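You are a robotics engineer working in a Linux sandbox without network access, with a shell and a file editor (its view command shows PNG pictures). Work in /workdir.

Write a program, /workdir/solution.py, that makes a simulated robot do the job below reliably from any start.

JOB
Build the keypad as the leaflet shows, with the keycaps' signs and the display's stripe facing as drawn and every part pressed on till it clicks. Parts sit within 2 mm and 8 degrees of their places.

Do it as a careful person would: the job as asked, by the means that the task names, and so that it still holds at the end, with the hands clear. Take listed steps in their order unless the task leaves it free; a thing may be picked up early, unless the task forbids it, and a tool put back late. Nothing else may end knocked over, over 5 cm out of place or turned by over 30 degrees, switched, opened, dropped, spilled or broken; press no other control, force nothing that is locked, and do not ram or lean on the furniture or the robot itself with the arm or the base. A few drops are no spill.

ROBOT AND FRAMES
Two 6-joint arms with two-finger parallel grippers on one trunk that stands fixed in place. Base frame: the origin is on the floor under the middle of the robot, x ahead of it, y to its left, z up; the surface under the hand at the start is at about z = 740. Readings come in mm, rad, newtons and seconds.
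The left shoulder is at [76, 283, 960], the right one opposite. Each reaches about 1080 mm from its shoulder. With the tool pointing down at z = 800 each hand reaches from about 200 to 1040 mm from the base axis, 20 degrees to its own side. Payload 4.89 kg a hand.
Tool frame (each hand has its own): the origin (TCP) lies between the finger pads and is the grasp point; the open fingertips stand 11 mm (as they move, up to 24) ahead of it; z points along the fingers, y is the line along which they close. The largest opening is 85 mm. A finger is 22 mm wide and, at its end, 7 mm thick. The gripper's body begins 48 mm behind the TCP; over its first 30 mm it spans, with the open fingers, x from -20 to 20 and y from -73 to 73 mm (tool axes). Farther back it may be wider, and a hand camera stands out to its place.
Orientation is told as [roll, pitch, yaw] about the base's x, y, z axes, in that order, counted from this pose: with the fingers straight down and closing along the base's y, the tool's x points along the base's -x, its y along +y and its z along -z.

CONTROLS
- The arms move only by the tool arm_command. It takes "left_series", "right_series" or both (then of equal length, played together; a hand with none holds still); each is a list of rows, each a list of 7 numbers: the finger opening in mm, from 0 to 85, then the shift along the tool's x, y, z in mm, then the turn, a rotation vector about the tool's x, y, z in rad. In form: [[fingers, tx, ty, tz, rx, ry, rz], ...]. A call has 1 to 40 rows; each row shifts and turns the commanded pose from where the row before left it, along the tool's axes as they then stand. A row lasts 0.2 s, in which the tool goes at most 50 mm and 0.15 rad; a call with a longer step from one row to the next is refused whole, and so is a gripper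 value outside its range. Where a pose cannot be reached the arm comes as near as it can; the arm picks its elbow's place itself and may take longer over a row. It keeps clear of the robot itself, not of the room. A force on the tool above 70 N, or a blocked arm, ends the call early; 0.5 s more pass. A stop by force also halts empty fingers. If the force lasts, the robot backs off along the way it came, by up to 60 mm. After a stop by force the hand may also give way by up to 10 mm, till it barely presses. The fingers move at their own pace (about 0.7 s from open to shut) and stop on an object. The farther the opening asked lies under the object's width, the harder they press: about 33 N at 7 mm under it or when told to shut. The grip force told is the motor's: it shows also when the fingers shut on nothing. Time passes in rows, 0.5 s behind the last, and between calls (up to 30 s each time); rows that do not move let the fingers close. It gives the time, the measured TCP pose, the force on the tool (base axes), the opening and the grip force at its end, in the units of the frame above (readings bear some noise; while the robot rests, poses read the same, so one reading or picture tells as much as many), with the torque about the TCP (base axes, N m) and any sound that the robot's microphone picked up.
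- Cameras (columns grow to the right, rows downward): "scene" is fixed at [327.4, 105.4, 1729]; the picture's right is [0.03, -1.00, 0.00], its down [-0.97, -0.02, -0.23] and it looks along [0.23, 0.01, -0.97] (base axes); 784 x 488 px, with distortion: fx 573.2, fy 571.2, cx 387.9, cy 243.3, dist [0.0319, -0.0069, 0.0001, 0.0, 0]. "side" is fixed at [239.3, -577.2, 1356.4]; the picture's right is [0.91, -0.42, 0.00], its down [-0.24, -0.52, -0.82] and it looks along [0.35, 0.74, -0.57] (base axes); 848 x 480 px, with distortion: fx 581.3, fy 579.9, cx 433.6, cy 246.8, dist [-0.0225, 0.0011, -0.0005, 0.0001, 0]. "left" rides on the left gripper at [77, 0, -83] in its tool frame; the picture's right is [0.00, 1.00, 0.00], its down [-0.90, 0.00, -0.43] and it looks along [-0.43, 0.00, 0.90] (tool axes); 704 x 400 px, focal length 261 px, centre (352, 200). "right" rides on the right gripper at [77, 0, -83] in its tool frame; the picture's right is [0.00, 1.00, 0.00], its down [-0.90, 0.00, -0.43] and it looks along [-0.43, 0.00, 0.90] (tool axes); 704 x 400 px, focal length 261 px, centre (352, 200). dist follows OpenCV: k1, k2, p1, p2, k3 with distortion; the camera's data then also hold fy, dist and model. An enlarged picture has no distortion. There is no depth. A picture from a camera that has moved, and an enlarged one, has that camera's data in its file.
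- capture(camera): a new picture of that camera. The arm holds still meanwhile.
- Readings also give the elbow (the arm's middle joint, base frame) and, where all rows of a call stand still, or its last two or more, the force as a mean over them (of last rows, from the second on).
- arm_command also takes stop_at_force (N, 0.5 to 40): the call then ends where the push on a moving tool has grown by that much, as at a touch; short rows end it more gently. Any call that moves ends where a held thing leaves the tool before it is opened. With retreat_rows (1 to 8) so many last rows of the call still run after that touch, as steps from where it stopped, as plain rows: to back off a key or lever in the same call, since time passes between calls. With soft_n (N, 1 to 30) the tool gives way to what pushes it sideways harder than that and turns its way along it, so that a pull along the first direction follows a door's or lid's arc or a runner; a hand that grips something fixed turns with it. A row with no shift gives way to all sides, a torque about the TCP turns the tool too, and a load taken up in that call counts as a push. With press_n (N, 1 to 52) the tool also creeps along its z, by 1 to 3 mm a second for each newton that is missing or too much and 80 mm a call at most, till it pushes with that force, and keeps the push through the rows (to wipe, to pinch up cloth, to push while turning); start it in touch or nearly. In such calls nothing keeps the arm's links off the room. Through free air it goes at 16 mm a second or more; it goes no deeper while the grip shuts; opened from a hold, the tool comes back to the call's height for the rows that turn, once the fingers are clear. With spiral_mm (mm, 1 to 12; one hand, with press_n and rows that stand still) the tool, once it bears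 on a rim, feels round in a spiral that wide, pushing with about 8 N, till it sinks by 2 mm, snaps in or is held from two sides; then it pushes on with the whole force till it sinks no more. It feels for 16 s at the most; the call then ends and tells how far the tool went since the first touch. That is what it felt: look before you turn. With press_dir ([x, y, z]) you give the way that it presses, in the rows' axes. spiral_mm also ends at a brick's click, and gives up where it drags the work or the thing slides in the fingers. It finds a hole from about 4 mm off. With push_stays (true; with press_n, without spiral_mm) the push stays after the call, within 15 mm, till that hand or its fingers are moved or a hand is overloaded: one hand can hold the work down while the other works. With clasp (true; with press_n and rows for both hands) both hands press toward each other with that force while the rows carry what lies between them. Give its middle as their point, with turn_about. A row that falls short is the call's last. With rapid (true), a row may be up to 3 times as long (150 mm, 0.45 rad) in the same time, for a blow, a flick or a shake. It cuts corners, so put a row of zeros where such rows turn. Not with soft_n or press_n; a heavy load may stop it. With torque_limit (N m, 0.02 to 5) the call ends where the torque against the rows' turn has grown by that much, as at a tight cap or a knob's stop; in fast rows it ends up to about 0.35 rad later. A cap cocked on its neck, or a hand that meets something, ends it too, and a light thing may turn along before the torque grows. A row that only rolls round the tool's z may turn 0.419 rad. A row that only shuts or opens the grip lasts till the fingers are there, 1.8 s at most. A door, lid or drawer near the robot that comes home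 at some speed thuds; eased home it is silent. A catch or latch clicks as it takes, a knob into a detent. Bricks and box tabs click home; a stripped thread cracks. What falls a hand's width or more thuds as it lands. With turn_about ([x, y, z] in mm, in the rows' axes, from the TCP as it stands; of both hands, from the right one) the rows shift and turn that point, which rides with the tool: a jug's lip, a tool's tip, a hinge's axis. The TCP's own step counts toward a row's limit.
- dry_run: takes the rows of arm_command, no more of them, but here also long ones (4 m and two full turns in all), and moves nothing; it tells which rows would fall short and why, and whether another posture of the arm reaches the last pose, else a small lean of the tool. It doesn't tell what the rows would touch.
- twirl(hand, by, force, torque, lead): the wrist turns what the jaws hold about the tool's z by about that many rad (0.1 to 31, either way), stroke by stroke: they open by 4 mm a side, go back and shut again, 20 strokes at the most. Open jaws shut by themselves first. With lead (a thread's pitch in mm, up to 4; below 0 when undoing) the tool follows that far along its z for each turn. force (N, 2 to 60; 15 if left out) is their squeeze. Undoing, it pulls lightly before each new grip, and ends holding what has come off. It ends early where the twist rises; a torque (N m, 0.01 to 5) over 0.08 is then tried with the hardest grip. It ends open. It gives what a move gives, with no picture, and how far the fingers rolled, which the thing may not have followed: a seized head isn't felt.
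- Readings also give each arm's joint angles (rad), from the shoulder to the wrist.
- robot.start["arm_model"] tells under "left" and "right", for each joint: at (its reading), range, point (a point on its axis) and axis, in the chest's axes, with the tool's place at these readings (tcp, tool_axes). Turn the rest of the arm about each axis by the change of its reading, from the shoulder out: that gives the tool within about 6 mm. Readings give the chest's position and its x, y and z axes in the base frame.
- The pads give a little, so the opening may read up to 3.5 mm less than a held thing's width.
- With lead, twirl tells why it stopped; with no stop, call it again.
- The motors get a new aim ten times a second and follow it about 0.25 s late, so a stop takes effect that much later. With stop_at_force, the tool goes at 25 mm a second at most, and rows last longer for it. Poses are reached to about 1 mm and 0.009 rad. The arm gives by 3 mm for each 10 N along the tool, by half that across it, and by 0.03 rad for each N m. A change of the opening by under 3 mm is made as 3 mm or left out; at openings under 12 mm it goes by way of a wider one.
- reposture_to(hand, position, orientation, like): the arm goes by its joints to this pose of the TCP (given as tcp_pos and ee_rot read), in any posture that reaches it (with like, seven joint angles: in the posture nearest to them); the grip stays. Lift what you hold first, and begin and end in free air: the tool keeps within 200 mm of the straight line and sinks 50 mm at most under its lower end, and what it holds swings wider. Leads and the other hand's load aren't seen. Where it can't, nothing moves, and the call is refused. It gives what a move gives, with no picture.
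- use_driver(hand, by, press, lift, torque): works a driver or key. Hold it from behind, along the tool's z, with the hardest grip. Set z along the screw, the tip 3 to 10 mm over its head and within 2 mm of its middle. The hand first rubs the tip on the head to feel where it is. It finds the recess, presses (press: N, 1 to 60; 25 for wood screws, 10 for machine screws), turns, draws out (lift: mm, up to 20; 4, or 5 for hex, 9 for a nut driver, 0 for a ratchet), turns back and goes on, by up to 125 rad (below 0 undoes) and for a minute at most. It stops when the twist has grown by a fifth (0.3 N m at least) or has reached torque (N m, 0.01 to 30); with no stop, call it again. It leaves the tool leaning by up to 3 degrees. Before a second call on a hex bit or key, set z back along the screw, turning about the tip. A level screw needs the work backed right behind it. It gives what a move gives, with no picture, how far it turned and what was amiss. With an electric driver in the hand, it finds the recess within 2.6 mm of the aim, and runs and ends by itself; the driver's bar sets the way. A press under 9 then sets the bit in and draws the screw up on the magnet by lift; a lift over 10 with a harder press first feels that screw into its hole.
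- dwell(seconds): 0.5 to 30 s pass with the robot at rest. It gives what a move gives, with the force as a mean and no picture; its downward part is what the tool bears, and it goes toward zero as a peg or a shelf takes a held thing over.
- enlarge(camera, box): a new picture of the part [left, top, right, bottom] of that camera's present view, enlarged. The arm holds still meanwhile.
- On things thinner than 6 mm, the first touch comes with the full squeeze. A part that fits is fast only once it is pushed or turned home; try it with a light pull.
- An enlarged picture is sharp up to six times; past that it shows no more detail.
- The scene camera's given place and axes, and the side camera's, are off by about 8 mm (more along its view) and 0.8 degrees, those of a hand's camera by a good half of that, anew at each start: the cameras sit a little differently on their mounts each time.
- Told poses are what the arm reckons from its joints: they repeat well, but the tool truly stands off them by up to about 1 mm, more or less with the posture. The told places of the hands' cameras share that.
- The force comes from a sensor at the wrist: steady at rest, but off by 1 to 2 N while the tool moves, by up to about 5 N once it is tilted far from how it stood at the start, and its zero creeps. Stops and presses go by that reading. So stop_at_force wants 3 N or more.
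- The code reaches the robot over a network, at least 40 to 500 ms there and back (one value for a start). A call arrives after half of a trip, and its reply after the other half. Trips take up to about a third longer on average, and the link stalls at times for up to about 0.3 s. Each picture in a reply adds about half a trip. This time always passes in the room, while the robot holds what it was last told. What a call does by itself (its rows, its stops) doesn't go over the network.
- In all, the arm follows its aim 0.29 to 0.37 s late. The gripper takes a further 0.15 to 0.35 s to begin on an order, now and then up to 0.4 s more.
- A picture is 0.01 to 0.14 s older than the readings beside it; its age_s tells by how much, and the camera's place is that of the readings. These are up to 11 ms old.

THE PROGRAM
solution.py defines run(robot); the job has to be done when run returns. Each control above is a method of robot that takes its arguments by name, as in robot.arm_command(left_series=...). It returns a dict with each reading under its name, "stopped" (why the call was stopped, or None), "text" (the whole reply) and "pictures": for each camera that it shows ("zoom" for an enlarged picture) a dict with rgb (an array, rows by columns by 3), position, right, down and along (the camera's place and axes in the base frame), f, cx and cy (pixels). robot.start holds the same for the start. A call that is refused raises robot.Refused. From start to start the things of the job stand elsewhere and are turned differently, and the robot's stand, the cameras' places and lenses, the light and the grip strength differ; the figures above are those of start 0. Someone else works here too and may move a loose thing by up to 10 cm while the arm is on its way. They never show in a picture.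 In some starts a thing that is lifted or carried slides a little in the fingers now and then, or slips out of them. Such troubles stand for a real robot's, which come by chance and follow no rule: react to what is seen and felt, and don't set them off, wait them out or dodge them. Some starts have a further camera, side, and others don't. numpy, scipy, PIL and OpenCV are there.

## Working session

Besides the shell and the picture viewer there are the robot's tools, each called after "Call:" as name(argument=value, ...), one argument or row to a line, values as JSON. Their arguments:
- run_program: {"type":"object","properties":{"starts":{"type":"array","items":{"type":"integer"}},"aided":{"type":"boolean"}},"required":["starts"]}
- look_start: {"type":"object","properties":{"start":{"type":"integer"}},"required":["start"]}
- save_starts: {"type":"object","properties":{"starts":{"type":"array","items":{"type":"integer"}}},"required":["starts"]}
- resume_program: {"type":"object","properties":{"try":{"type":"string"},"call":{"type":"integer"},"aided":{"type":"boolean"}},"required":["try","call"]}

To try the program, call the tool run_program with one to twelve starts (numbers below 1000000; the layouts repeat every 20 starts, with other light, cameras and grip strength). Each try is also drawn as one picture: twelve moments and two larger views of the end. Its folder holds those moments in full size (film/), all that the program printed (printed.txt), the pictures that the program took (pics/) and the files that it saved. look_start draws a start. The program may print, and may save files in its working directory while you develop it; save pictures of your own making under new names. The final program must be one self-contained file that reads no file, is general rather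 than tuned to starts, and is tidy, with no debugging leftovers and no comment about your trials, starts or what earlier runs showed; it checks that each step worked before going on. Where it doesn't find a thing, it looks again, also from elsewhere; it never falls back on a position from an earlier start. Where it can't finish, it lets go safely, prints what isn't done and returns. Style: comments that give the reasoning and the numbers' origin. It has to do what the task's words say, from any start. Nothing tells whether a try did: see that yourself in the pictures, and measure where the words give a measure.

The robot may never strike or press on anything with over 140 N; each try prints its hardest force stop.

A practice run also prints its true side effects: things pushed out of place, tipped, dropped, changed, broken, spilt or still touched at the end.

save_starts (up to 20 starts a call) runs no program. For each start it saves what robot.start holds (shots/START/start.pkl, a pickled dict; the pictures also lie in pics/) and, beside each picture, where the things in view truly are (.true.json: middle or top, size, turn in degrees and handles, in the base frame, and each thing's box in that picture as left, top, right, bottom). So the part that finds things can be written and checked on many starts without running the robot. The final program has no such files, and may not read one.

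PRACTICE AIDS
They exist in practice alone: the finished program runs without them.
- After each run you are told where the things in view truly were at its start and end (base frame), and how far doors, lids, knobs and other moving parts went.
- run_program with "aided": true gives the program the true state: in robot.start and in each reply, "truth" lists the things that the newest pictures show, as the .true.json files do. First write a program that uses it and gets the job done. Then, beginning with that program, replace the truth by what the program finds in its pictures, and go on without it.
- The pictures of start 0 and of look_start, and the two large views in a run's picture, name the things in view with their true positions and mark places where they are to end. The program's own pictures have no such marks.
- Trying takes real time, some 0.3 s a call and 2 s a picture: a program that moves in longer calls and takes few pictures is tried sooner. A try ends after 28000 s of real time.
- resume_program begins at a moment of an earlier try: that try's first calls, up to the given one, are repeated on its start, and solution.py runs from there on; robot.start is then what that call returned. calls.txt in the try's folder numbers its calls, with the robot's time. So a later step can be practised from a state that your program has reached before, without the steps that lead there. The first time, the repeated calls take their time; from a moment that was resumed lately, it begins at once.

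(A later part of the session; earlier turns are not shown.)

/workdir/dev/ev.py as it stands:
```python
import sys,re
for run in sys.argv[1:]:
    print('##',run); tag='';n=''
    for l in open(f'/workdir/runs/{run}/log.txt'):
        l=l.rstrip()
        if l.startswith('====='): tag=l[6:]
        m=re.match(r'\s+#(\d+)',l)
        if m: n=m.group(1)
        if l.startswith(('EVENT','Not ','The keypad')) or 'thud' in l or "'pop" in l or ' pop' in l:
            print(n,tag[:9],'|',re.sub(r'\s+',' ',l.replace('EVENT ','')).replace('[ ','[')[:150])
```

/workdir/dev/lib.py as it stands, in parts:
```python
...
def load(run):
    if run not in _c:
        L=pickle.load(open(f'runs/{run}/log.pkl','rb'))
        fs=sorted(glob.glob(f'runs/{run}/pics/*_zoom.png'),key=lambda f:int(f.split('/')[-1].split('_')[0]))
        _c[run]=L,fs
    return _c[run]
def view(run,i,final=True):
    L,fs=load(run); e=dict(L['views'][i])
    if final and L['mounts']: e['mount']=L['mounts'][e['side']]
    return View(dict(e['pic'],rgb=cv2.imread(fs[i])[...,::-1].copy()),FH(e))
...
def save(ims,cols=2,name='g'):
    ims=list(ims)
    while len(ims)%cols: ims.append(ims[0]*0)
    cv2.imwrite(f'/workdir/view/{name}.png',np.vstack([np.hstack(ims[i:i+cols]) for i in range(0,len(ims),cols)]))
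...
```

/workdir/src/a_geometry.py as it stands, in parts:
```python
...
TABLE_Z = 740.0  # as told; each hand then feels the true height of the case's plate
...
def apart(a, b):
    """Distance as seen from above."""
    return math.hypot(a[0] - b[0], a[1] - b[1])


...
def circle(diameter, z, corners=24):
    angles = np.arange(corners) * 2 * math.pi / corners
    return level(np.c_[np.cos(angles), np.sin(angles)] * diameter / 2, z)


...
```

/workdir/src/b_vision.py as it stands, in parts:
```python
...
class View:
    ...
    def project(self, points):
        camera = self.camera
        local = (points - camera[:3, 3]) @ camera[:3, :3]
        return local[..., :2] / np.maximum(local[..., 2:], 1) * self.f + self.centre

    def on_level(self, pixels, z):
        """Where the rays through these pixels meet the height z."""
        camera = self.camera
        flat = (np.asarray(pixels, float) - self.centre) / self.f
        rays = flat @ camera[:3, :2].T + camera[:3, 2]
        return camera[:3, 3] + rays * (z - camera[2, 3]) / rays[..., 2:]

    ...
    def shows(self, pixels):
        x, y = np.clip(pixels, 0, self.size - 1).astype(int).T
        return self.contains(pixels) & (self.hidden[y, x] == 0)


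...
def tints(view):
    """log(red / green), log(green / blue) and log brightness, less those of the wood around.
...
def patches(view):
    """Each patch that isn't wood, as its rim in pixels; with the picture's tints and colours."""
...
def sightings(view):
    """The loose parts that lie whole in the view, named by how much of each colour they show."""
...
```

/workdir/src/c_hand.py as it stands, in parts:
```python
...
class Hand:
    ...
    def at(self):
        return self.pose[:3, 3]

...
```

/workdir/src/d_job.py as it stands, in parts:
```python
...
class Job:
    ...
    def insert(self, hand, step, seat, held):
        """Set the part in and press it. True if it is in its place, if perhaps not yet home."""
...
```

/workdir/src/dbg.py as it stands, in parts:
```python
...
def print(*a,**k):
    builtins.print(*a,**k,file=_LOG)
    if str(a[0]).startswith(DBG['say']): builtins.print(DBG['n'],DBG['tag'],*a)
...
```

View /workdir/view/g.png

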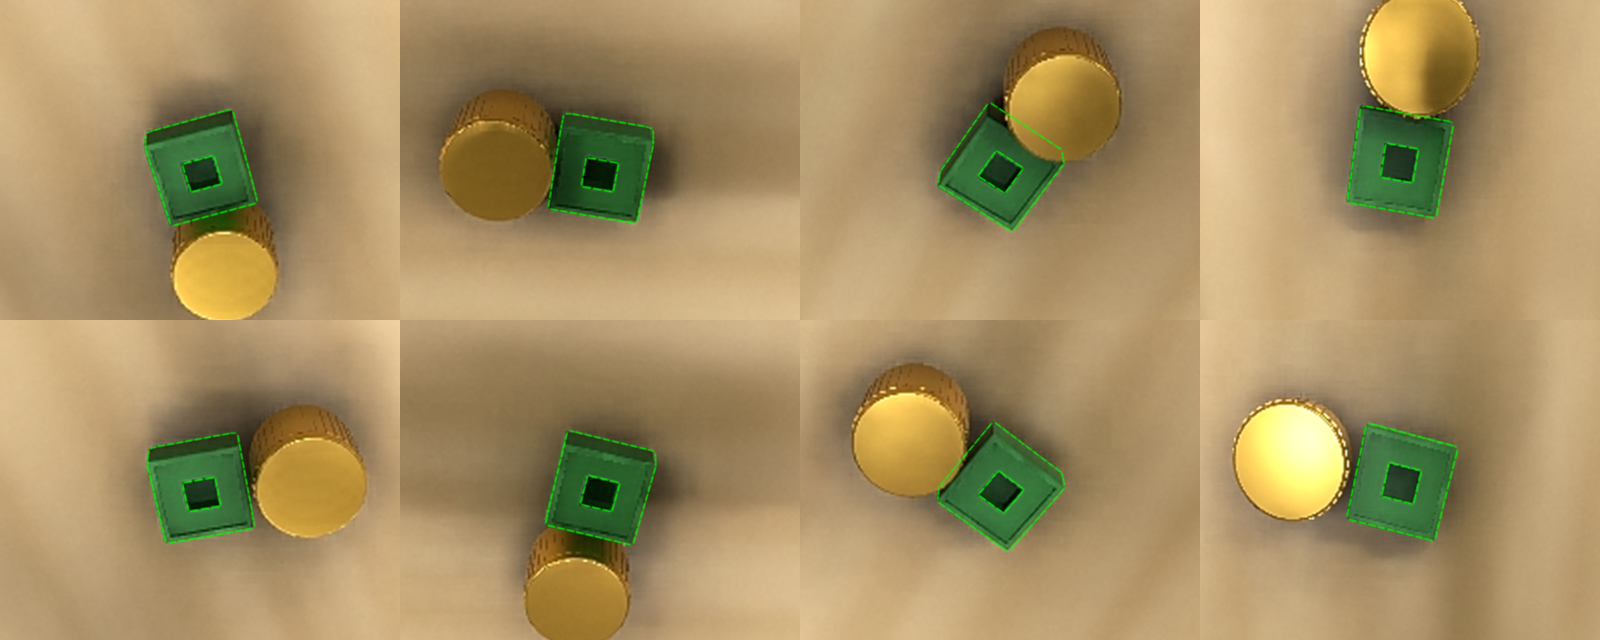

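```bash
cd /workdir && python3 dev/ev.py 024_start8 | sed -n 1,32p | cut -c1-200; grep -n "suspects" runs/024_start8/log.txt | head -8 | cut -c1-400; cat dev/lib.py | head -60
```

```text
## 024_start8
69 switch 2 | lost inject
83 switch 2 | examined [656. -148. 748.2] (657.6 -145.5 747.0 | -177.6 -51.3 78.4) 0.74 0.63
83 switch 2 | snatch (656.4 -151.9 745.0 | -1.5 0.0 -99.7) 7.6 [0. 36.68 4. 6.5 -2. 0.62 1.88 5.36 10. ]
87 switch 2 | put down (600.0 -180.0 740.2 | -0.0 37.0 -90.0) 4.8 6.6
108 switch 2 | examined [600. -176. 748.2] (600.0 -175.2 747.7 | -100.1 0.7 -0.5) 0.86 0.51
108 switch 2 | snatch (600.0 -173.0 746.1 | -0.8 -14.3 -90.3) 2.3 [-14.32 65. 1.09 -2.5 -1. 0.49 2.91 0.09 10. ]
112 switch 2 | put down (420.0 -180.0 740.2 | 0.0 65.0 90.0) 5.8 10.9
114 switch 2 | lost [437.36 -178.71 789.49]
126 switch 2 | examined [272. -120. 748.2] (255.4 -125.5 762.8 | -65.6 57.0 -129.7) 0.25 0.01
134 switch 2 | examined [456. -180. 748.2] (454.8 -179.5 747.2 | 179.6 -52.2 -122.5) 0.91 0.63
134 switch 2 | snatch (453.5 -181.6 745.2 | 0.2 0.0 57.1) 4.1 [0. 35.8 4. -2.5 -2. 0.66 4.92 -0.1 10. ]
138 switch 2 | put down (460.0 -180.0 740.2 | 0.0 35.7 -90.0) 4.5 7.4
157 switch 2 | examined [280. -120. 748.2] (259.1 -122.8 754.7 | -76.7 58.9 -127.8) 0.24 0.02
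165 switch 2 | examined [460. -184. 748.2] (460.1 -183.3 747.3 | -100.0 0.7 -0.2) 0.86 0.52
165 switch 2 | snatch (460.0 -181.1 745.7 | -0.7 -14.3 -90.0) 2.3 [-14.32 65. 1.08 -2.5 -1. 0.48 2.52 0.09 10. ]
169 switch 2 | put down (420.0 -180.0 740.2 | 0.0 65.0 90.0) 5.6 10.5
188 switch 2 | examined [264. -116. 748.2] (247.5 -120.4 757.3 | -61.7 58.5 -120.2) 0.24 0.02
196 switch 2 | examined [268. -28. 748.2] (230.2 -0.8 747.7 | -87.3 -11.5 -2.1) 0.19 0.4
204 switch 2 | examined [420. -176. 748.2] (420.7 -174.4 748.2 | 0.8 0.3 89.8) 0.91 0.62
240 switch 3 | lost inject
254 switch 3 | examined [552. -148. 748.2] (553.8 -147.1 747.4 | -178.9 -59.5 92.2) 0.86 0.63
254 switch 3 | snatch (553.8 -145.8 747.9 | -0.6 -25.8 -86.7) 3.7 [-25.78 65. 1.55 -1. 1. 0.38 2.7 0.32 10. ]
260 switch 3 | put down (420.0 -140.0 740.2 | 0.0 65.0 90.0) 8.0 10.8
279 switch 3 | examined [260. -92. 748.2] (243.9 -100.9 756.1 | -66.7 56.3 -114.4) 0.26 0.01
287 switch 3 | examined [272. -4. 748.2] (233.4 18.9 748.3 | -87.3 -13.1 -4.0) 0.18 0.39
295 switch 3 | examined [420. -136. 748.2] (419.4 -135.4 748.1 | 0.6 0.1 90.3) 0.95 0.62
356 switch 5 | lost inject
371 switch 5 | examined [704. -56. 770.8] (695.6 -81.8 763.3 | -0.1 0.4 163.5) 0.88 -0.33
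379 switch 5 | examined [700. -124. 770.8] (693.1 -123.8 766.6 | -158.6 66.0 89.7) 0.2 -0.35
387 switch 5 | examined [753.87 -71.09 770.8 ] (747.3 -97.1 763.2 | -0.4 0.1 -16.3) 0.92 -0.36
407 switch 5 | examined [752. 104. 748.2] (753.2 102.4 747.1 | -178.7 52.2 179.2) 0.67 0.64
110:suspects [(0.47, array([ 656. , -148. ,  748.2]))]
147:suspects [(0.6, array([ 600. , -176. ,  748.2]))]
172:suspects [(0.63, array([ 272. , -120. ,  748.2])), (0.54, array([ 456. , -180. ,  748.2]))]
214:suspects [(0.6, array([ 280. , -120. ,  748.2])), (0.59, array([ 460. , -184. ,  748.2]))]
256:suspects [(0.65, array([ 264. , -116. ,  748.2])), (0.55, array([268. , -28. , 748.2])), (0.48, array([ 420. , -176. ,  748.2]))]
350:suspects [(0.49, array([ 552. , -148. ,  748.2]))]
382:suspects [(0.65, array([260. , -92. , 748.2])), (0.58, array([272. ,  -4. , 748.2])), (0.49, array([ 420. , -136. ,  748.2]))]
510:suspects [(0.12, array([704. , -56. , 770.8])), (-0.04, array([ 700. , -124. ,  770.8]))]
import sys,glob,pickle,os
sys.path.insert(0,'/workdir')
os.chdir('/workdir')
from solution import *
import builtins; print=builtins.print
class FH:
    def __init__(s,e): s.pose=e['pose']; s.gap=e['gap']; s.mount=e['mount']; s.side=e['side']; s.plate_z=759.5; s.calibrated=True
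    fingers=Hand.fingers
_c={}
def load(run):
    if run not in _c:
        L=pickle.load(open(f'runs/{run}/log.pkl','rb'))
        fs=sorted(glob.glob(f'runs/{run}/pics/*_zoom.png'),key=lambda f:int(f.split('/')[-1].split('_')[0]))
        _c[run]=L,fs
    return _c[run]
def view(run,i,final=True):
    L,fs=load(run); e=dict(L['views'][i])
    if final and L['mounts']: e['mount']=L['mounts'][e['side']]
    return View(dict(e['pic'],rgb=cv2.imread(fs[i])[...,::-1].copy()),FH(e))
def draw(v,shape,frame,k=2,gain=1.0,crop=None,img=None,col=(0,255,0)):
    im=cv2.resize(np.clip(v.rgb[...,::-1]*gain,0,255).astype('u1'),None,fx=k,fy=k,interpolation=cv2.INTER_CUBIC) if img is None else img
    if shape is not None:
        a,b=outline(v,shape,frame)
        for p,q in zip(v.project(apply(frame,a)),v.project(apply(frame,b))):
            cv2.line(im,tuple(((p+.5)*k*16-8).astype(int)),tuple(((q+.5)*k*16-8).astype(int)),col,1,cv2.LINE_AA,4)
    if crop:
        c=(v.project(apply(frame,(0,0,7)))*k).astype(int); im=cv2.getRectSubPix(im,crop,tuple(map(float,c)))
    return im
def save(ims,cols=2,name='g'):
    ims=list(ims)
    while len(ims)%cols: ims.append(ims[0]*0)
    cv2.imwrite(f'/workdir/view/{name}.png',np.vstack([np.hstack(ims[i:i+cols]) for i in range(0,len(ims),cols)]))
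def T(x,y,z,yaw=0): return pose((x,y,z),math.radians(yaw))
```

```bash
cd /workdir && cat > dev/t19.py <<'E'
from lib import *
runs=sorted(set(os.path.basename(r) for r in glob.glob('runs/01[0-9]_*')+glob.glob('runs/02*_*')))
seen=set()
for run in runs:
    st=int(run.split('start')[1])%20
    if st in seen or not os.path.exists(f'runs/{run}/log.pkl'): continue
    L,fs=load(run)
    if len(fs)!=len(L['views']) or len(fs)<20: continue
    seen.add(st)
    out=[]
    for i in (2,3):
        v=view(run,i); t=tints(v)
        xs=np.arange(200,450,2.); ys=np.arange(-300,301,20.)
        P=np.array([[(x,y,740) for x in xs] for y in ys]); px=v.project(P)
        ok=v.shows(px.reshape(-1,2)).reshape(px.shape[:2]); q=np.clip(px,0,v.size-1).astype(int)
        wood=(np.linalg.norm(t[q[...,1],q[...,0],:2],axis=2)<0.1)
        out+=[xs[np.argmax(w&o)] for w,o in zip(wood,ok) if o.all()]
    S=[s for i in range(4) for s in sightings(view(run,i))]
    A=np.array([s.at for s in S])
    print(run,'edge',min(out),max(out),'parts x',A[:,0].min().round(),A[:,0].max().round(),'y',A[:,1].min().round(),A[:,1].max().round())
E
python3 dev/t19.py
```

```text
Traceback (most recent call last):
  File "/workdir/dev/t19.py", line 20, in <module>
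    print(run,'edge',min(out),max(out),'parts x',A[:,0].min().round(),A[:,0].max().round(),'y',A[:,1].min().round(),A[:,1].max().round())
                     ~~~^^^^^
ValueError: min() iterable argument is empty
```

```bash
cd /workdir && sed -i 's/if o.all()\]/if o[10:].all()]/; s/min(out),max(out)/(min(out),max(out)) if out else None/' dev/t19.py && python3 dev/t19.py; python3 - <<'E'
import sys; sys.path.insert(0,'/workdir/dev')
from lib import *
save([view('024_start8',i).rgb[...,::-1] for i in range(4)],2)
E
```

```text
010_start0 edge (np.float64(206.0), np.float64(214.0)) parts x 392.0 776.0 y -211.0 351.0
010_start1 edge (np.float64(200.0), np.float64(212.0)) parts x 360.0 1039.0 y -114.0 490.0
011_start2 edge None parts x 525.0 854.0 y -320.0 190.0
011_start3 edge None parts x 395.0 782.0 y -332.0 246.0
013_start4 edge None parts x 333.0 665.0 y -319.0 341.0
013_start5 edge None parts x 385.0 710.0 y -430.0 288.0
013_start6 edge None parts x 293.0 803.0 y -317.0 247.0
013_start7 edge None parts x 459.0 707.0 y -300.0 325.0
017_start8 edge None parts x 286.0 757.0 y -304.0 391.0
017_start9 edge None parts x 364.0 743.0 y -267.0 379.0
018_start10 edge None parts x 404.0 703.0 y -402.0 232.0
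018_start11 edge None parts x 295.0 724.0 y -389.0 292.0
018_start12 edge None parts x 483.0 840.0 y -401.0 304.0
018_start13 edge None parts x 358.0 690.0 y -255.0 414.0
018_start14 edge None parts x 362.0 748.0 y -268.0 368.0
018_start15 edge None parts x 422.0 774.0 y -324.0 368.0
```

View /workdir/view/g.png

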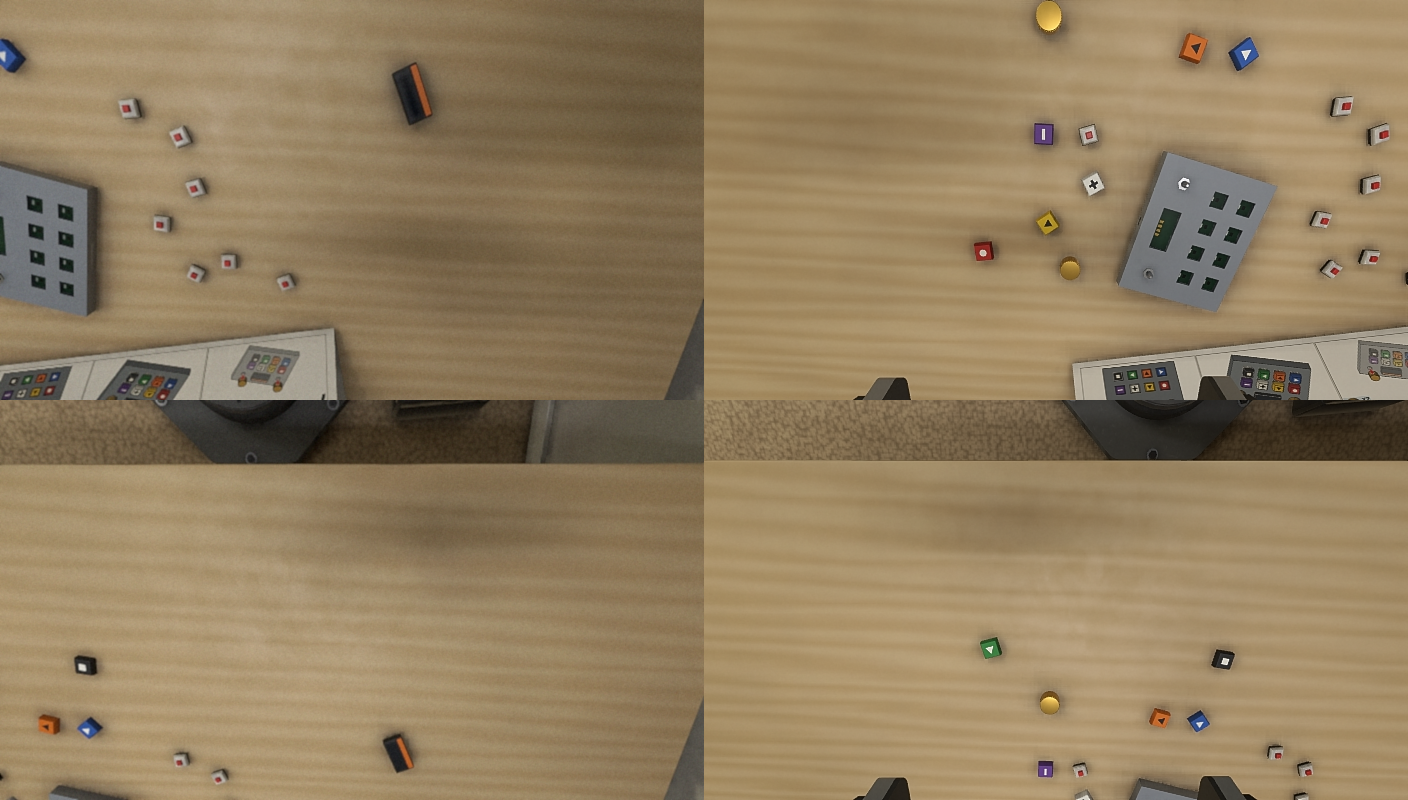

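```bash
cd /workdir && for r in runs/01[3-9]_* runs/02*_*; do python3 - "$r" <<'E'
import sys,re,collections,ast
r=sys.argv[1]
try: L=[l for l in open(r+'/log.txt') if l.startswith("[('")]
except: sys.exit()
if not L: sys.exit()
S=ast.literal_eval(L[0]); c=collections.Counter(k for k,_ in S)
exp=collections.Counter({k:1 for k in ['display']+[x+' keycap' for x in 'red yellow white purple blue orange green black'.split()]}); exp['switch']=8; exp['knob']=2
if c!=exp: print(r,len(S),'extra',[(k,[a for kk,a in S if kk==k]) for k in (c-exp)],'missing',list(exp-c))
E
done; python3 - <<'E'
import json,glob
import numpy as np
P=[]
for f in sorted(glob.glob('/workdir/shots/*/pics/*scene.true.json')):
    d=json.load(open(f)); 
    d=d if isinstance(d,list) else d.get('things',d)
    print(f.split('/')[3], d[0] if f.split('/')[3]=='0' else '') if f.split('/')[3]=='0' else None
E
```

```text
runs/013_start6 20 extra [('black keycap', [[293.0, -47.0], [723.0, -115.0]])] missing []
runs/013_start7 19 extra [('white keycap', [[547.0, 271.0], [559.0, -138.0], [587.0, 184.0]])] missing ['switch']
runs/017_start6 20 extra [('black keycap', [[291.0, -47.0], [721.0, -116.0]])] missing []
runs/017_start7 19 extra [('white keycap', [[548.0, 271.0], [560.0, -139.0], [588.0, 184.0]])] missing ['switch']
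runs/017_start8 20 extra [('switch', [[286.0, 391.0], [591.0, 29.0], [614.0, 71.0], [615.0, -199.0], [660.0, 78.0], [694.0, 38.0], [733.0, 100.0], [746.0, 64.0], [757.0, 157.0]])] missing []
runs/018_start6 20 extra [('black keycap', [[290.0, -47.0], [721.0, -115.0]])] missing []
runs/018_start7 19 extra [('white keycap', [[547.0, 271.0], [559.0, -137.0]])] missing ['switch']
runs/022_start1 19 extra [('white keycap', [[598.0, 390.0], [676.0, 282.0]])] missing ['switch']
runs/023_start7 19 extra [('white keycap', [[548.0, 272.0], [560.0, -139.0]])] missing ['switch']
0 {'name': 'keypad case', 'centre': [516.0, -12.0, 756.0], 'size': [136.0, 112.0, 33.0], 'yaw': 179.0, 'tilt': 0, 'foot_top_z': [740.0, 773.0], 'box': [425, 226, 492, 308]}
```

```bash
cd /workdir && cat > dev/t19.py <<'E'
from lib import *
import json
runs=sorted(set(os.path.basename(r) for r in glob.glob('runs/01[0-9]_*')+glob.glob('runs/02*_*')))
seen=set()
ims=[]
for run in runs:
    st=int(run.split('start')[1])%20
    if st in seen or not os.path.exists(f'runs/{run}/log.pkl'): continue
    L,fs=load(run)
    if len(fs)!=len(L['views']) or len(fs)<20: continue
    seen.add(st)
    out=[]
    for i in (2,3):
        v=view(run,i); s=1 if i==2 else -1
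        xs=np.arange(150,420,2.)
        for y in (50,230,400):
            P=np.array([[(x,s*(y+d),740) for x in xs] for d in range(-20,21,4)]); px=v.project(P)
            ok=v.shows(px.reshape(-1,2)).reshape(px.shape[:2]).all(0); q=np.clip(px,0,v.size-1).astype(int)
            prof=np.median(v.lab[q[...,1],q[...,0]],0); g=np.linalg.norm(prof[2:]-prof[:-2],axis=1)*ok[2:]*ok[:-2]
            out.append(int(xs[1:-1][g.argmax()]))
    print(run,out)
for st in range(20):
    f=glob.glob(f'shots/{st}/pics/*scene.true.json')
    if f:
        d=json.load(open(f[0])); d=d if isinstance(d,list) else d.get('things',d)
        A=np.array([t['centre'] for t in d if 'centre' in t and 'leaf' not in t['name']])
        print(st,A[:,0].min(),A[:,0].max(),A[:,1].min(),A[:,1].max(),[(t['name'],t['centre']) for t in d if 'leaf' in t['name']])
E
python3 dev/t19.py
```

```text
010_start0 [396, 352, 368, 332, 358, 272]
010_start1 [368, 416, 310, 278, 306, 352]
011_start2 [300, 298, 298, 302, 302, 302]
011_start3 [296, 376, 344, 336, 328, 400]
013_start4 [380, 412, 294, 282, 276, 286]
013_start5 [376, 346, 292, 286, 364, 412]
013_start6 [300, 300, 300, 302, 300, 300]
013_start7 [378, 276, 364, 284, 278, 288]
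017_start8 [300, 300, 300, 300, 300, 298]
017_start9 [390, 392, 382, 330, 324, 416]
018_start10 [356, 358, 314, 378, 376, 274]
018_start11 [334, 414, 392, 398, 276, 306]
018_start12 [302, 300, 298, 298, 300, 298]
018_start13 [284, 406, 286, 278, 406, 372]
018_start14 [334, 388, 376, 280, 362, 398]
018_start15 [334, 390, 378, 416, 330, 398]
0 479.0 769.0 -211.0 353.0 []
1 336.0 740.0 -129.0 391.0 []
2 524.0 852.0 -321.0 190.0 []
3 393.0 783.0 -332.0 244.0 []
4 388.0 664.0 -321.0 341.0 []
5 384.0 703.0 -432.0 289.0 []
6 479.0 799.0 -268.0 247.0 []
7 336.0 706.0 -301.0 325.0 []
8 466.0 756.0 -305.0 158.0 []
9 437.0 743.0 -267.0 380.0 []
10 436.0 703.0 -404.0 231.0 []
11 403.0 713.0 -389.0 294.0 []
12 484.0 842.0 -402.0 302.0 []
13 356.0 688.0 -256.0 416.0 []
14 470.0 748.0 -268.0 296.0 []
15 424.0 772.0 -324.0 370.0 []
16 352.0 694.0 -352.0 278.0 []
17 353.0 707.0 -390.0 285.0 []
18 448.0 738.0 -378.0 198.0 []
19 447.0 778.0 -254.0 303.0 []
```

```bash
cd /workdir && grep -h "EVENT examined" runs/02[0-4]_*/log.txt | awk '{print $(NF-1), $NF}' | sort -n | awk '{printf "%s/%s  ", $1,$2} END{print NR}'; cat dev/t18.py | head -30
```

```text
-180.0)/0.85  -178.9)/-0.02  -178.8)/0.85  -178.7)/0.7  -178.2)/-0.37  -177.7)/0.6  -177.7)/0.86  -172.7)/0.82  -149.8)/0.35  -147.2)/0.62  -145.5)/0.59  -143.1)/0.7  -135.7)/0.62  -129.5)/0.73  -124.3)/0.73  -113.9)/-0.28  -109.9)/0.86  -108.4)/0.64  -106.1)/0.88  -103.6)/0.66  -101.7)/-0.42  -100.3)/0.74  -99.5)/0.83  -99.4)/0.77  -94.6)/0.77  -93.9)/0.88  -91.7)/0.64  -91.5)/0.86  -90.8)/0.68  -90.7)/0.76  -90.1)/0.46  -90.1)/0.5  -90.0)/0.58  -89.9)/0.59  -89.5)/0.63  -89.4)/0.55  -89.3)/0.82  -89.1)/0.9  -88.9)/0.88  -88.7)/0.66  -87.4)/0.71  -86.3)/0.88  -84.0)/0.8  -82.0)/0.88  -77.6)/0.62  -75.1)/-0.34  -74.7)/-0.34  -74.5)/-0.3  -69.9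)/0.55  -66.0)/0.66  -64.5)/0.92  -62.2)/0.78  -59.4)/0.74  -56.6)/-0.25  -54.2)/0.47  -52.6)/0.55  -50.7)/0.62  -43.5)/0.71  -42.4)/0.52  -41.6)/0.78  -40.7)/0.75  -39.9)/0.76  -37.8)/0.75  -37.2)/0.77  -34.0)/0.91  -11.8)/0.72  -11.5)/-0.79  -10.6)/0.54  -9.0)/-0.48  -7.7)/0.67  -7.3)/0.36  -5.7)/0.73  -5.6)/0.82  -3.8)/-0.36  -3.6)/0.66  -2.9)/0.66  -1.4)/0.62  -1.4)/0.76  -1.3)/0.66  -1.3)/0.8  -1.1)/0.6  -0.8)/0.65  -0.6)/0.62  -0.5)/0.57  -0.5)/0.58  -0.4)/0.62  -0.3)/0.63  -0.3)/0.82  -0.2)/0.77  -0.2)/0.8  -0.2)/0.84  -0.1)/0.91  0.0)/0.88  0.07/0.5  0.1/-0.22  0.1/0.48  0.1)/0.82  0.1)/0.93  0.12/0.49  0.18/0.39  0.19/0.4  0.2/-0.35  0.2)/0.47  0.2)/0.56  0.2)/0.92  0.21/-0.24  0.22/-0.37  0.24/0.02  0.24/0.02  0.25/0.01  0.26/0.01  0.3)/0.89  0.3)/0.94  0.4)/0.68  0.4)/0.78  0.5)/0.55  0.5)/0.64  0.5)/0.74  0.5)/0.77  0.6)/-0.45  0.62/0.46  0.64/0.37  0.66/0.52  0.66/0.93  0.67/0.64  0.67/0.71  0.7)/0.59  0.71/0.59  0.71/0.69  0.72/0.73  0.73/0.49  0.74/0.36  0.74/0.5  0.74/0.63  0.74/0.71  0.76/0.7  0.77/0.52  0.77/0.75  0.77/0.87  0.78/0.57  0.78/0.59  0.79/0.62  0.79/0.96  0.8/0.89  0.8/0.94  0.81/0.57  0.81/0.73  0.82/0.72  0.83/0.76  0.83/0.85  0.83/0.94  0.83/0.97  0.84/0.6  0.84/0.85  0.85/0.56  0.85/0.68  0.85/0.72  0.85/0.74  0.85/0.75  0.85/0.75  0.85/0.77  0.85/0.78  0.85/0.92  0.85/0.95  0.86/0.51  0.86/0.52  0.86/0.63  0.86/0.77  0.86/0.85  0.86/0.89  0.86/0.9  0.87/0.65  0.88/-0.33  0.88/0.69  0.88/0.73  0.88/0.85  0.88/0.85  0.88/0.86  0.88/0.91  0.89/0.67  0.89/0.76  0.89/0.87  0.89/0.94  0.9/0.65  0.9/0.69  0.9/0.73  0.9/0.78  0.91/0.55  0.91/0.62  0.91/0.63  0.91/0.92  0.91/0.93  0.91/0.93  0.91/0.96  0.92/-0.36  0.92/0.84  0.92/0.87  0.92/0.91  0.92/0.94  0.92/0.96  0.93/0.54  0.93/0.61  0.93/0.72  0.94/0.91  0.94/0.94  0.95/0.62  0.95/0.88  0.95/0.89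  0.95/0.9  0.95/0.94  0.96/0.71  0.96/0.91  0.96/0.91  0.96/0.92  0.96/0.92  0.97/0.58  0.97/0.63  0.97/0.67  0.97/0.9  0.97/0.93  0.98/0.88  0.99/0.94  1.0/0.74  1.4)/-0.32  1.4)/0.77  1.7)/-0.3  2.1)/0.64  4.6)/0.74  6.9)/-0.42  7.2)/-0.4  7.2)/0.68  8.1)/-0.41  8.2)/0.76  9.2)/-0.7  10.0)/-0.39  11.2)/-0.32  11.7)/0.52  12.8)/0.58  20.0)/0.67  20.8)/0.62  31.9)/0.79  32.5)/0.95  35.9)/-0.74  38.9)/0.58  39.0)/0.73  43.3)/-0.52  54.5)/0.76  54.9)/0.79  60.5)/0.78  60.9)/-0.36  62.2)/0.8  62.9)/0.77  68.7)/0.89  78.3)/-0.43  79.0)/0.62  79.8)/0.58  83.8)/-0.33  86.9)/0.57  87.8)/0.85  89.2)/0.86  89.7)/0.56  89.7)/0.89  89.8)/0.53  90.2)/0.73  92.5)/0.67  92.9)/0.86  93.0)/0.69  93.7)/0.17  94.0)/0.57  105.3)/0.85  108.9)/0.65  110.2)/0.5  118.5)/0.65  123.0)/0.58  123.1)/0.59  132.0)/0.86  142.4)/0.84  146.1)/0.7  147.9)/0.87  156.8)/0.65  169.4)/0.56  170.5)/0.85  172.2)/0.75  173.0)/-0.26  175.1)/0.5  178.0)/0.66  178.3)/0.69  178.9)/0.7  179.0)/0.75  179.0)/0.86  179.3)/0.93  179.5)/0.57  179.6)/0.95  179.8)/0.64  179.8)/0.69  295
exec(open('/workdir/dev/t15.py').read().replace("__name__=='__main__'","False"))
import re
solution.print=lambda *a:0
for run in sys.argv[1:]:
    L=load(run)[0]; ex=[l for l in open(f'runs/{run}/log.txt') if l.startswith('EVENT examined')]
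    for c,l in zip(L['cases'],ex):
        j=mkjob(c); kind=K[c['kind']]
        if j.case_clearance(c['near'])>20: continue
        V=[view(run,i) for i in c['views']]
        S=j.surroundings([l for l in j.loose if apart(l.at,c['near'])>15]); S.map_round(c['near'])
        t=time.time(); f,col,sh=find_pose(kind,V,S,c['near'])
        old=[float(x) for x in re.findall(r'-?\d+\.?\d*',l)]
        print('%s:%d %s col %.2f sh %.2f old %.2f moved %.1f t %.0f'%(run[4:],L['views'][c['views'][-1]]['n'],kind.name[:5],col,sh,old[-1],np.linalg.norm(apply(f,(0,0,kind.height/2))-old[3:6]),time.time()-t),flush=True)
```

```bash
cd /workdir && cat > dev/t20.py <<'E'
from lib import *
import collections
R=collections.defaultdict(list)
for run in sys.argv[1:]:
    L,fs=load(run)
    if len(fs)!=len(L['views']): print('skip',run); continue
    for i,e in enumerate(L['views']):
        f=e['pic']['f']; z=e['pose'][2,3]
        if not ((z>900 and abs(f/261-1.6)<.1) or (abs(f/261-2.2)<.1)): continue
        v=view(run,i); rims=patches(v)[0]
        for s in sightings(v):
            best=min(rims,key=lambda r:apart(cv2.minAreaRect(v.on_level(r,TABLE_Z+7)[:,:2].astype('f4'))[0],s.at))
            flat=v.on_level(best,TABLE_Z+7)[:,:2].astype('f4'); sides=cv2.minAreaRect(flat)[1]
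            k=s.kind
            drum=np.vstack([circle(2*k.radius,zz) for zz in (0,k.height)])+(*s.at,TABLE_Z)
            d=v.on_level(v.project(drum),TABLE_Z+7)[:,:2].astype('f4')
            ratio=cv2.contourArea(cv2.convexHull(flat))/cv2.contourArea(cv2.convexHull(d))
            R[k.name].append((round(ratio,2),round(max(sides)-max(cv2.minAreaRect(d)[1]),1),run[4:],e['n'],s.at.round().tolist()))
for k,r in R.items():
    a=np.array([x[:2] for x in r]); print(k,len(r),np.percentile(a[:,0],[1,50,95,99]),np.percentile(a[:,1],[1,50,95,99]))
    for x in sorted(r)[-5:]: print('    ',x)
E
python3 dev/t20.py 024_start8 024_start9 023_start7 018_start6 022_start1 2>&1 | sed 's/np.float64//g'
```

```text
switch 222 [0.34 0.44 0.5  0.52] [-16.86 -11.8   -8.61   2.41]
     (0.52, -11.0, 'start8', 348, [659.0, 79.0])
     (0.52, -10.4, 'start7', 266, [645.0, 189.0])
     (0.52, -7.9, 'start7', 188, [541.0, 314.0])
     (0.54, -4.8, 'start7', 632, [482.0, 140.0])
     (0.59, -4.7, 'start7', 700, [482.0, 162.0])
display 39 [0.44 0.48 0.53 0.55] [-13.9   -9.1   -6.78  -6.6 ]
     (0.53, -10.8, 'start7', 278, [486.0, -3.0])
     (0.53, -10.4, 'start6', 38, [667.0, 113.0])
     (0.53, -6.8, 'start9', 138, [512.0, 172.0])
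     (0.54, -10.7, 'start9', 58, [511.0, 175.0])
     (0.55, -7.6, 'start8', 578, [583.0, 281.0])
knob 227 [0.48 0.88 0.96 1.72] [-5.99 -1.8  -0.33 15.42]
     (1.7, 15.1, 'start8', 1083, [529.0, -227.0])
     (1.72, 15.2, 'start8', 1115, [530.0, -227.0])
     (1.72, 15.7, 'start8', 1099, [530.0, -227.0])
     (1.81, 15.5, 'start8', 1137, [532.0, -214.0])
     (1.85, 16.9, 'start8', 1067, [528.0, -227.0])
red keycap 43 [0.39 0.58 0.62 0.66] [-11.25  -9.2   -8.31  -5.77]
     (0.61, -8.8, 'start7', 444, [531.0, -301.0])
     (0.62, -9.5, 'start9', 162, [647.0, 41.0])
     (0.62, -8.7, 'start9', 417, [647.0, 41.0])
     (0.65, -8.6, 'start8', 724, [579.0, 10.0])
     (0.67, -5.1, 'start8', 665, [700.0, -193.0])
yellow keycap 60 [0.55 0.66 1.46 1.48] [-10.38  -7.8   14.82  15.5 ]
     (1.46, 13.9, 'start8', 1153, [532.0, -214.0])
     (1.46, 14.7, 'start8', 1139, [531.0, -216.0])
     (1.47, 15.2, 'start8', 1155, [532.0, -215.0])
     (1.48, 14.5, 'start8', 1169, [532.0, -214.0])
     (1.48, 15.5, 'start8', 1171, [531.0, -216.0])
white keycap 83 [0.33 0.56 0.64 1.06] [-15.43  -9.7   -6.43  18.12]
     (0.64, -6.7, 'start7', 722, [480.0, 170.0])
     (0.65, -8.5, 'start7', 732, [479.0, 170.0])
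     (0.68, -6.0, 'start7', 678, [481.0, 153.0])
     (0.91, 21.4, 'start8', 1153, [737.0, -157.0])
     (1.72, 17.4, 'start9', 291, [511.0, 172.0])
purple keycap 61 [0.34 0.7  0.73 0.74] [-8.66 -6.8  -5.8  -5.66]
     (0.73, -7.3, 'start8', 667, [615.0, -239.0])
     (0.73, -6.8, 'start8', 593, [615.0, -239.0])
     (0.73, -5.7, 'start8', 808, [615.0, -241.0])
     (0.73, -5.6, 'start8', 98, [615.0, -241.0])
     (0.75, -8.2, 'start7', 62, [641.0, -19.0])
blue keycap 84 [0.41 0.71 0.75 0.75] [-9.15 -7.1  -5.6  -3.84]
     (0.75, -8.2, 'start7', 2, [695.0, -70.0])
     (0.75, -7.8, 'start7', 128, [694.0, -70.0])
     (0.75, -7.3, 'start8', 98, [552.0, -68.0])
     (0.75, -7.1, 'start1', 6, [374.0, -64.0])
     (0.76, -5.4, 'start6', 4, [750.0, -205.0])
orange keycap 87 [0.44 0.59 0.63 0.64] [-12.34  -9.    -8.13  -7.64]
     (0.63, -8.4, 'start8', 1033, [581.0, -178.0])
     (0.64, -9.5, 'start6', 38, [656.0, -8.0])
     (0.64, -8.5, 'start9', 679, [690.0, 291.0])
     (0.64, -8.4, 'start8', 964, [547.0, -110.0])
     (0.65, -8.6, 'start8', 891, [547.0, -109.0])
black keycap 125 [0.34 0.58 0.91 1.77] [-12.5   -9.8    3.62  17.26]
     (1.19, 19.5, 'start7', 388, [401.0, -1.0])
     (1.58, 15.5, 'start7', 366, [397.0, 4.0])
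     (1.73, 17.4, 'start8', 471, [582.0, 279.0])
     (1.78, 16.8, 'start8', 618, [580.0, 6.0])
     (1.79, 16.8, 'start8', 616, [581.0, 6.0])
green keycap 77 [0.39 0.55 0.63 0.63] [-12.65  -9.6   -7.98  -6.53]
     (0.63, -12.0, 'start8', 979, [468.0, -293.0])
     (0.63, -12.0, 'start9', 525, [745.0, -9.0])
     (0.63, -11.7, 'start8', 858, [467.0, -294.0])
     (0.63, -10.9, 'start8', 75, [467.0, -294.0])
     (0.63, -10.8, 'start8', 593, [467.0, -294.0])
```

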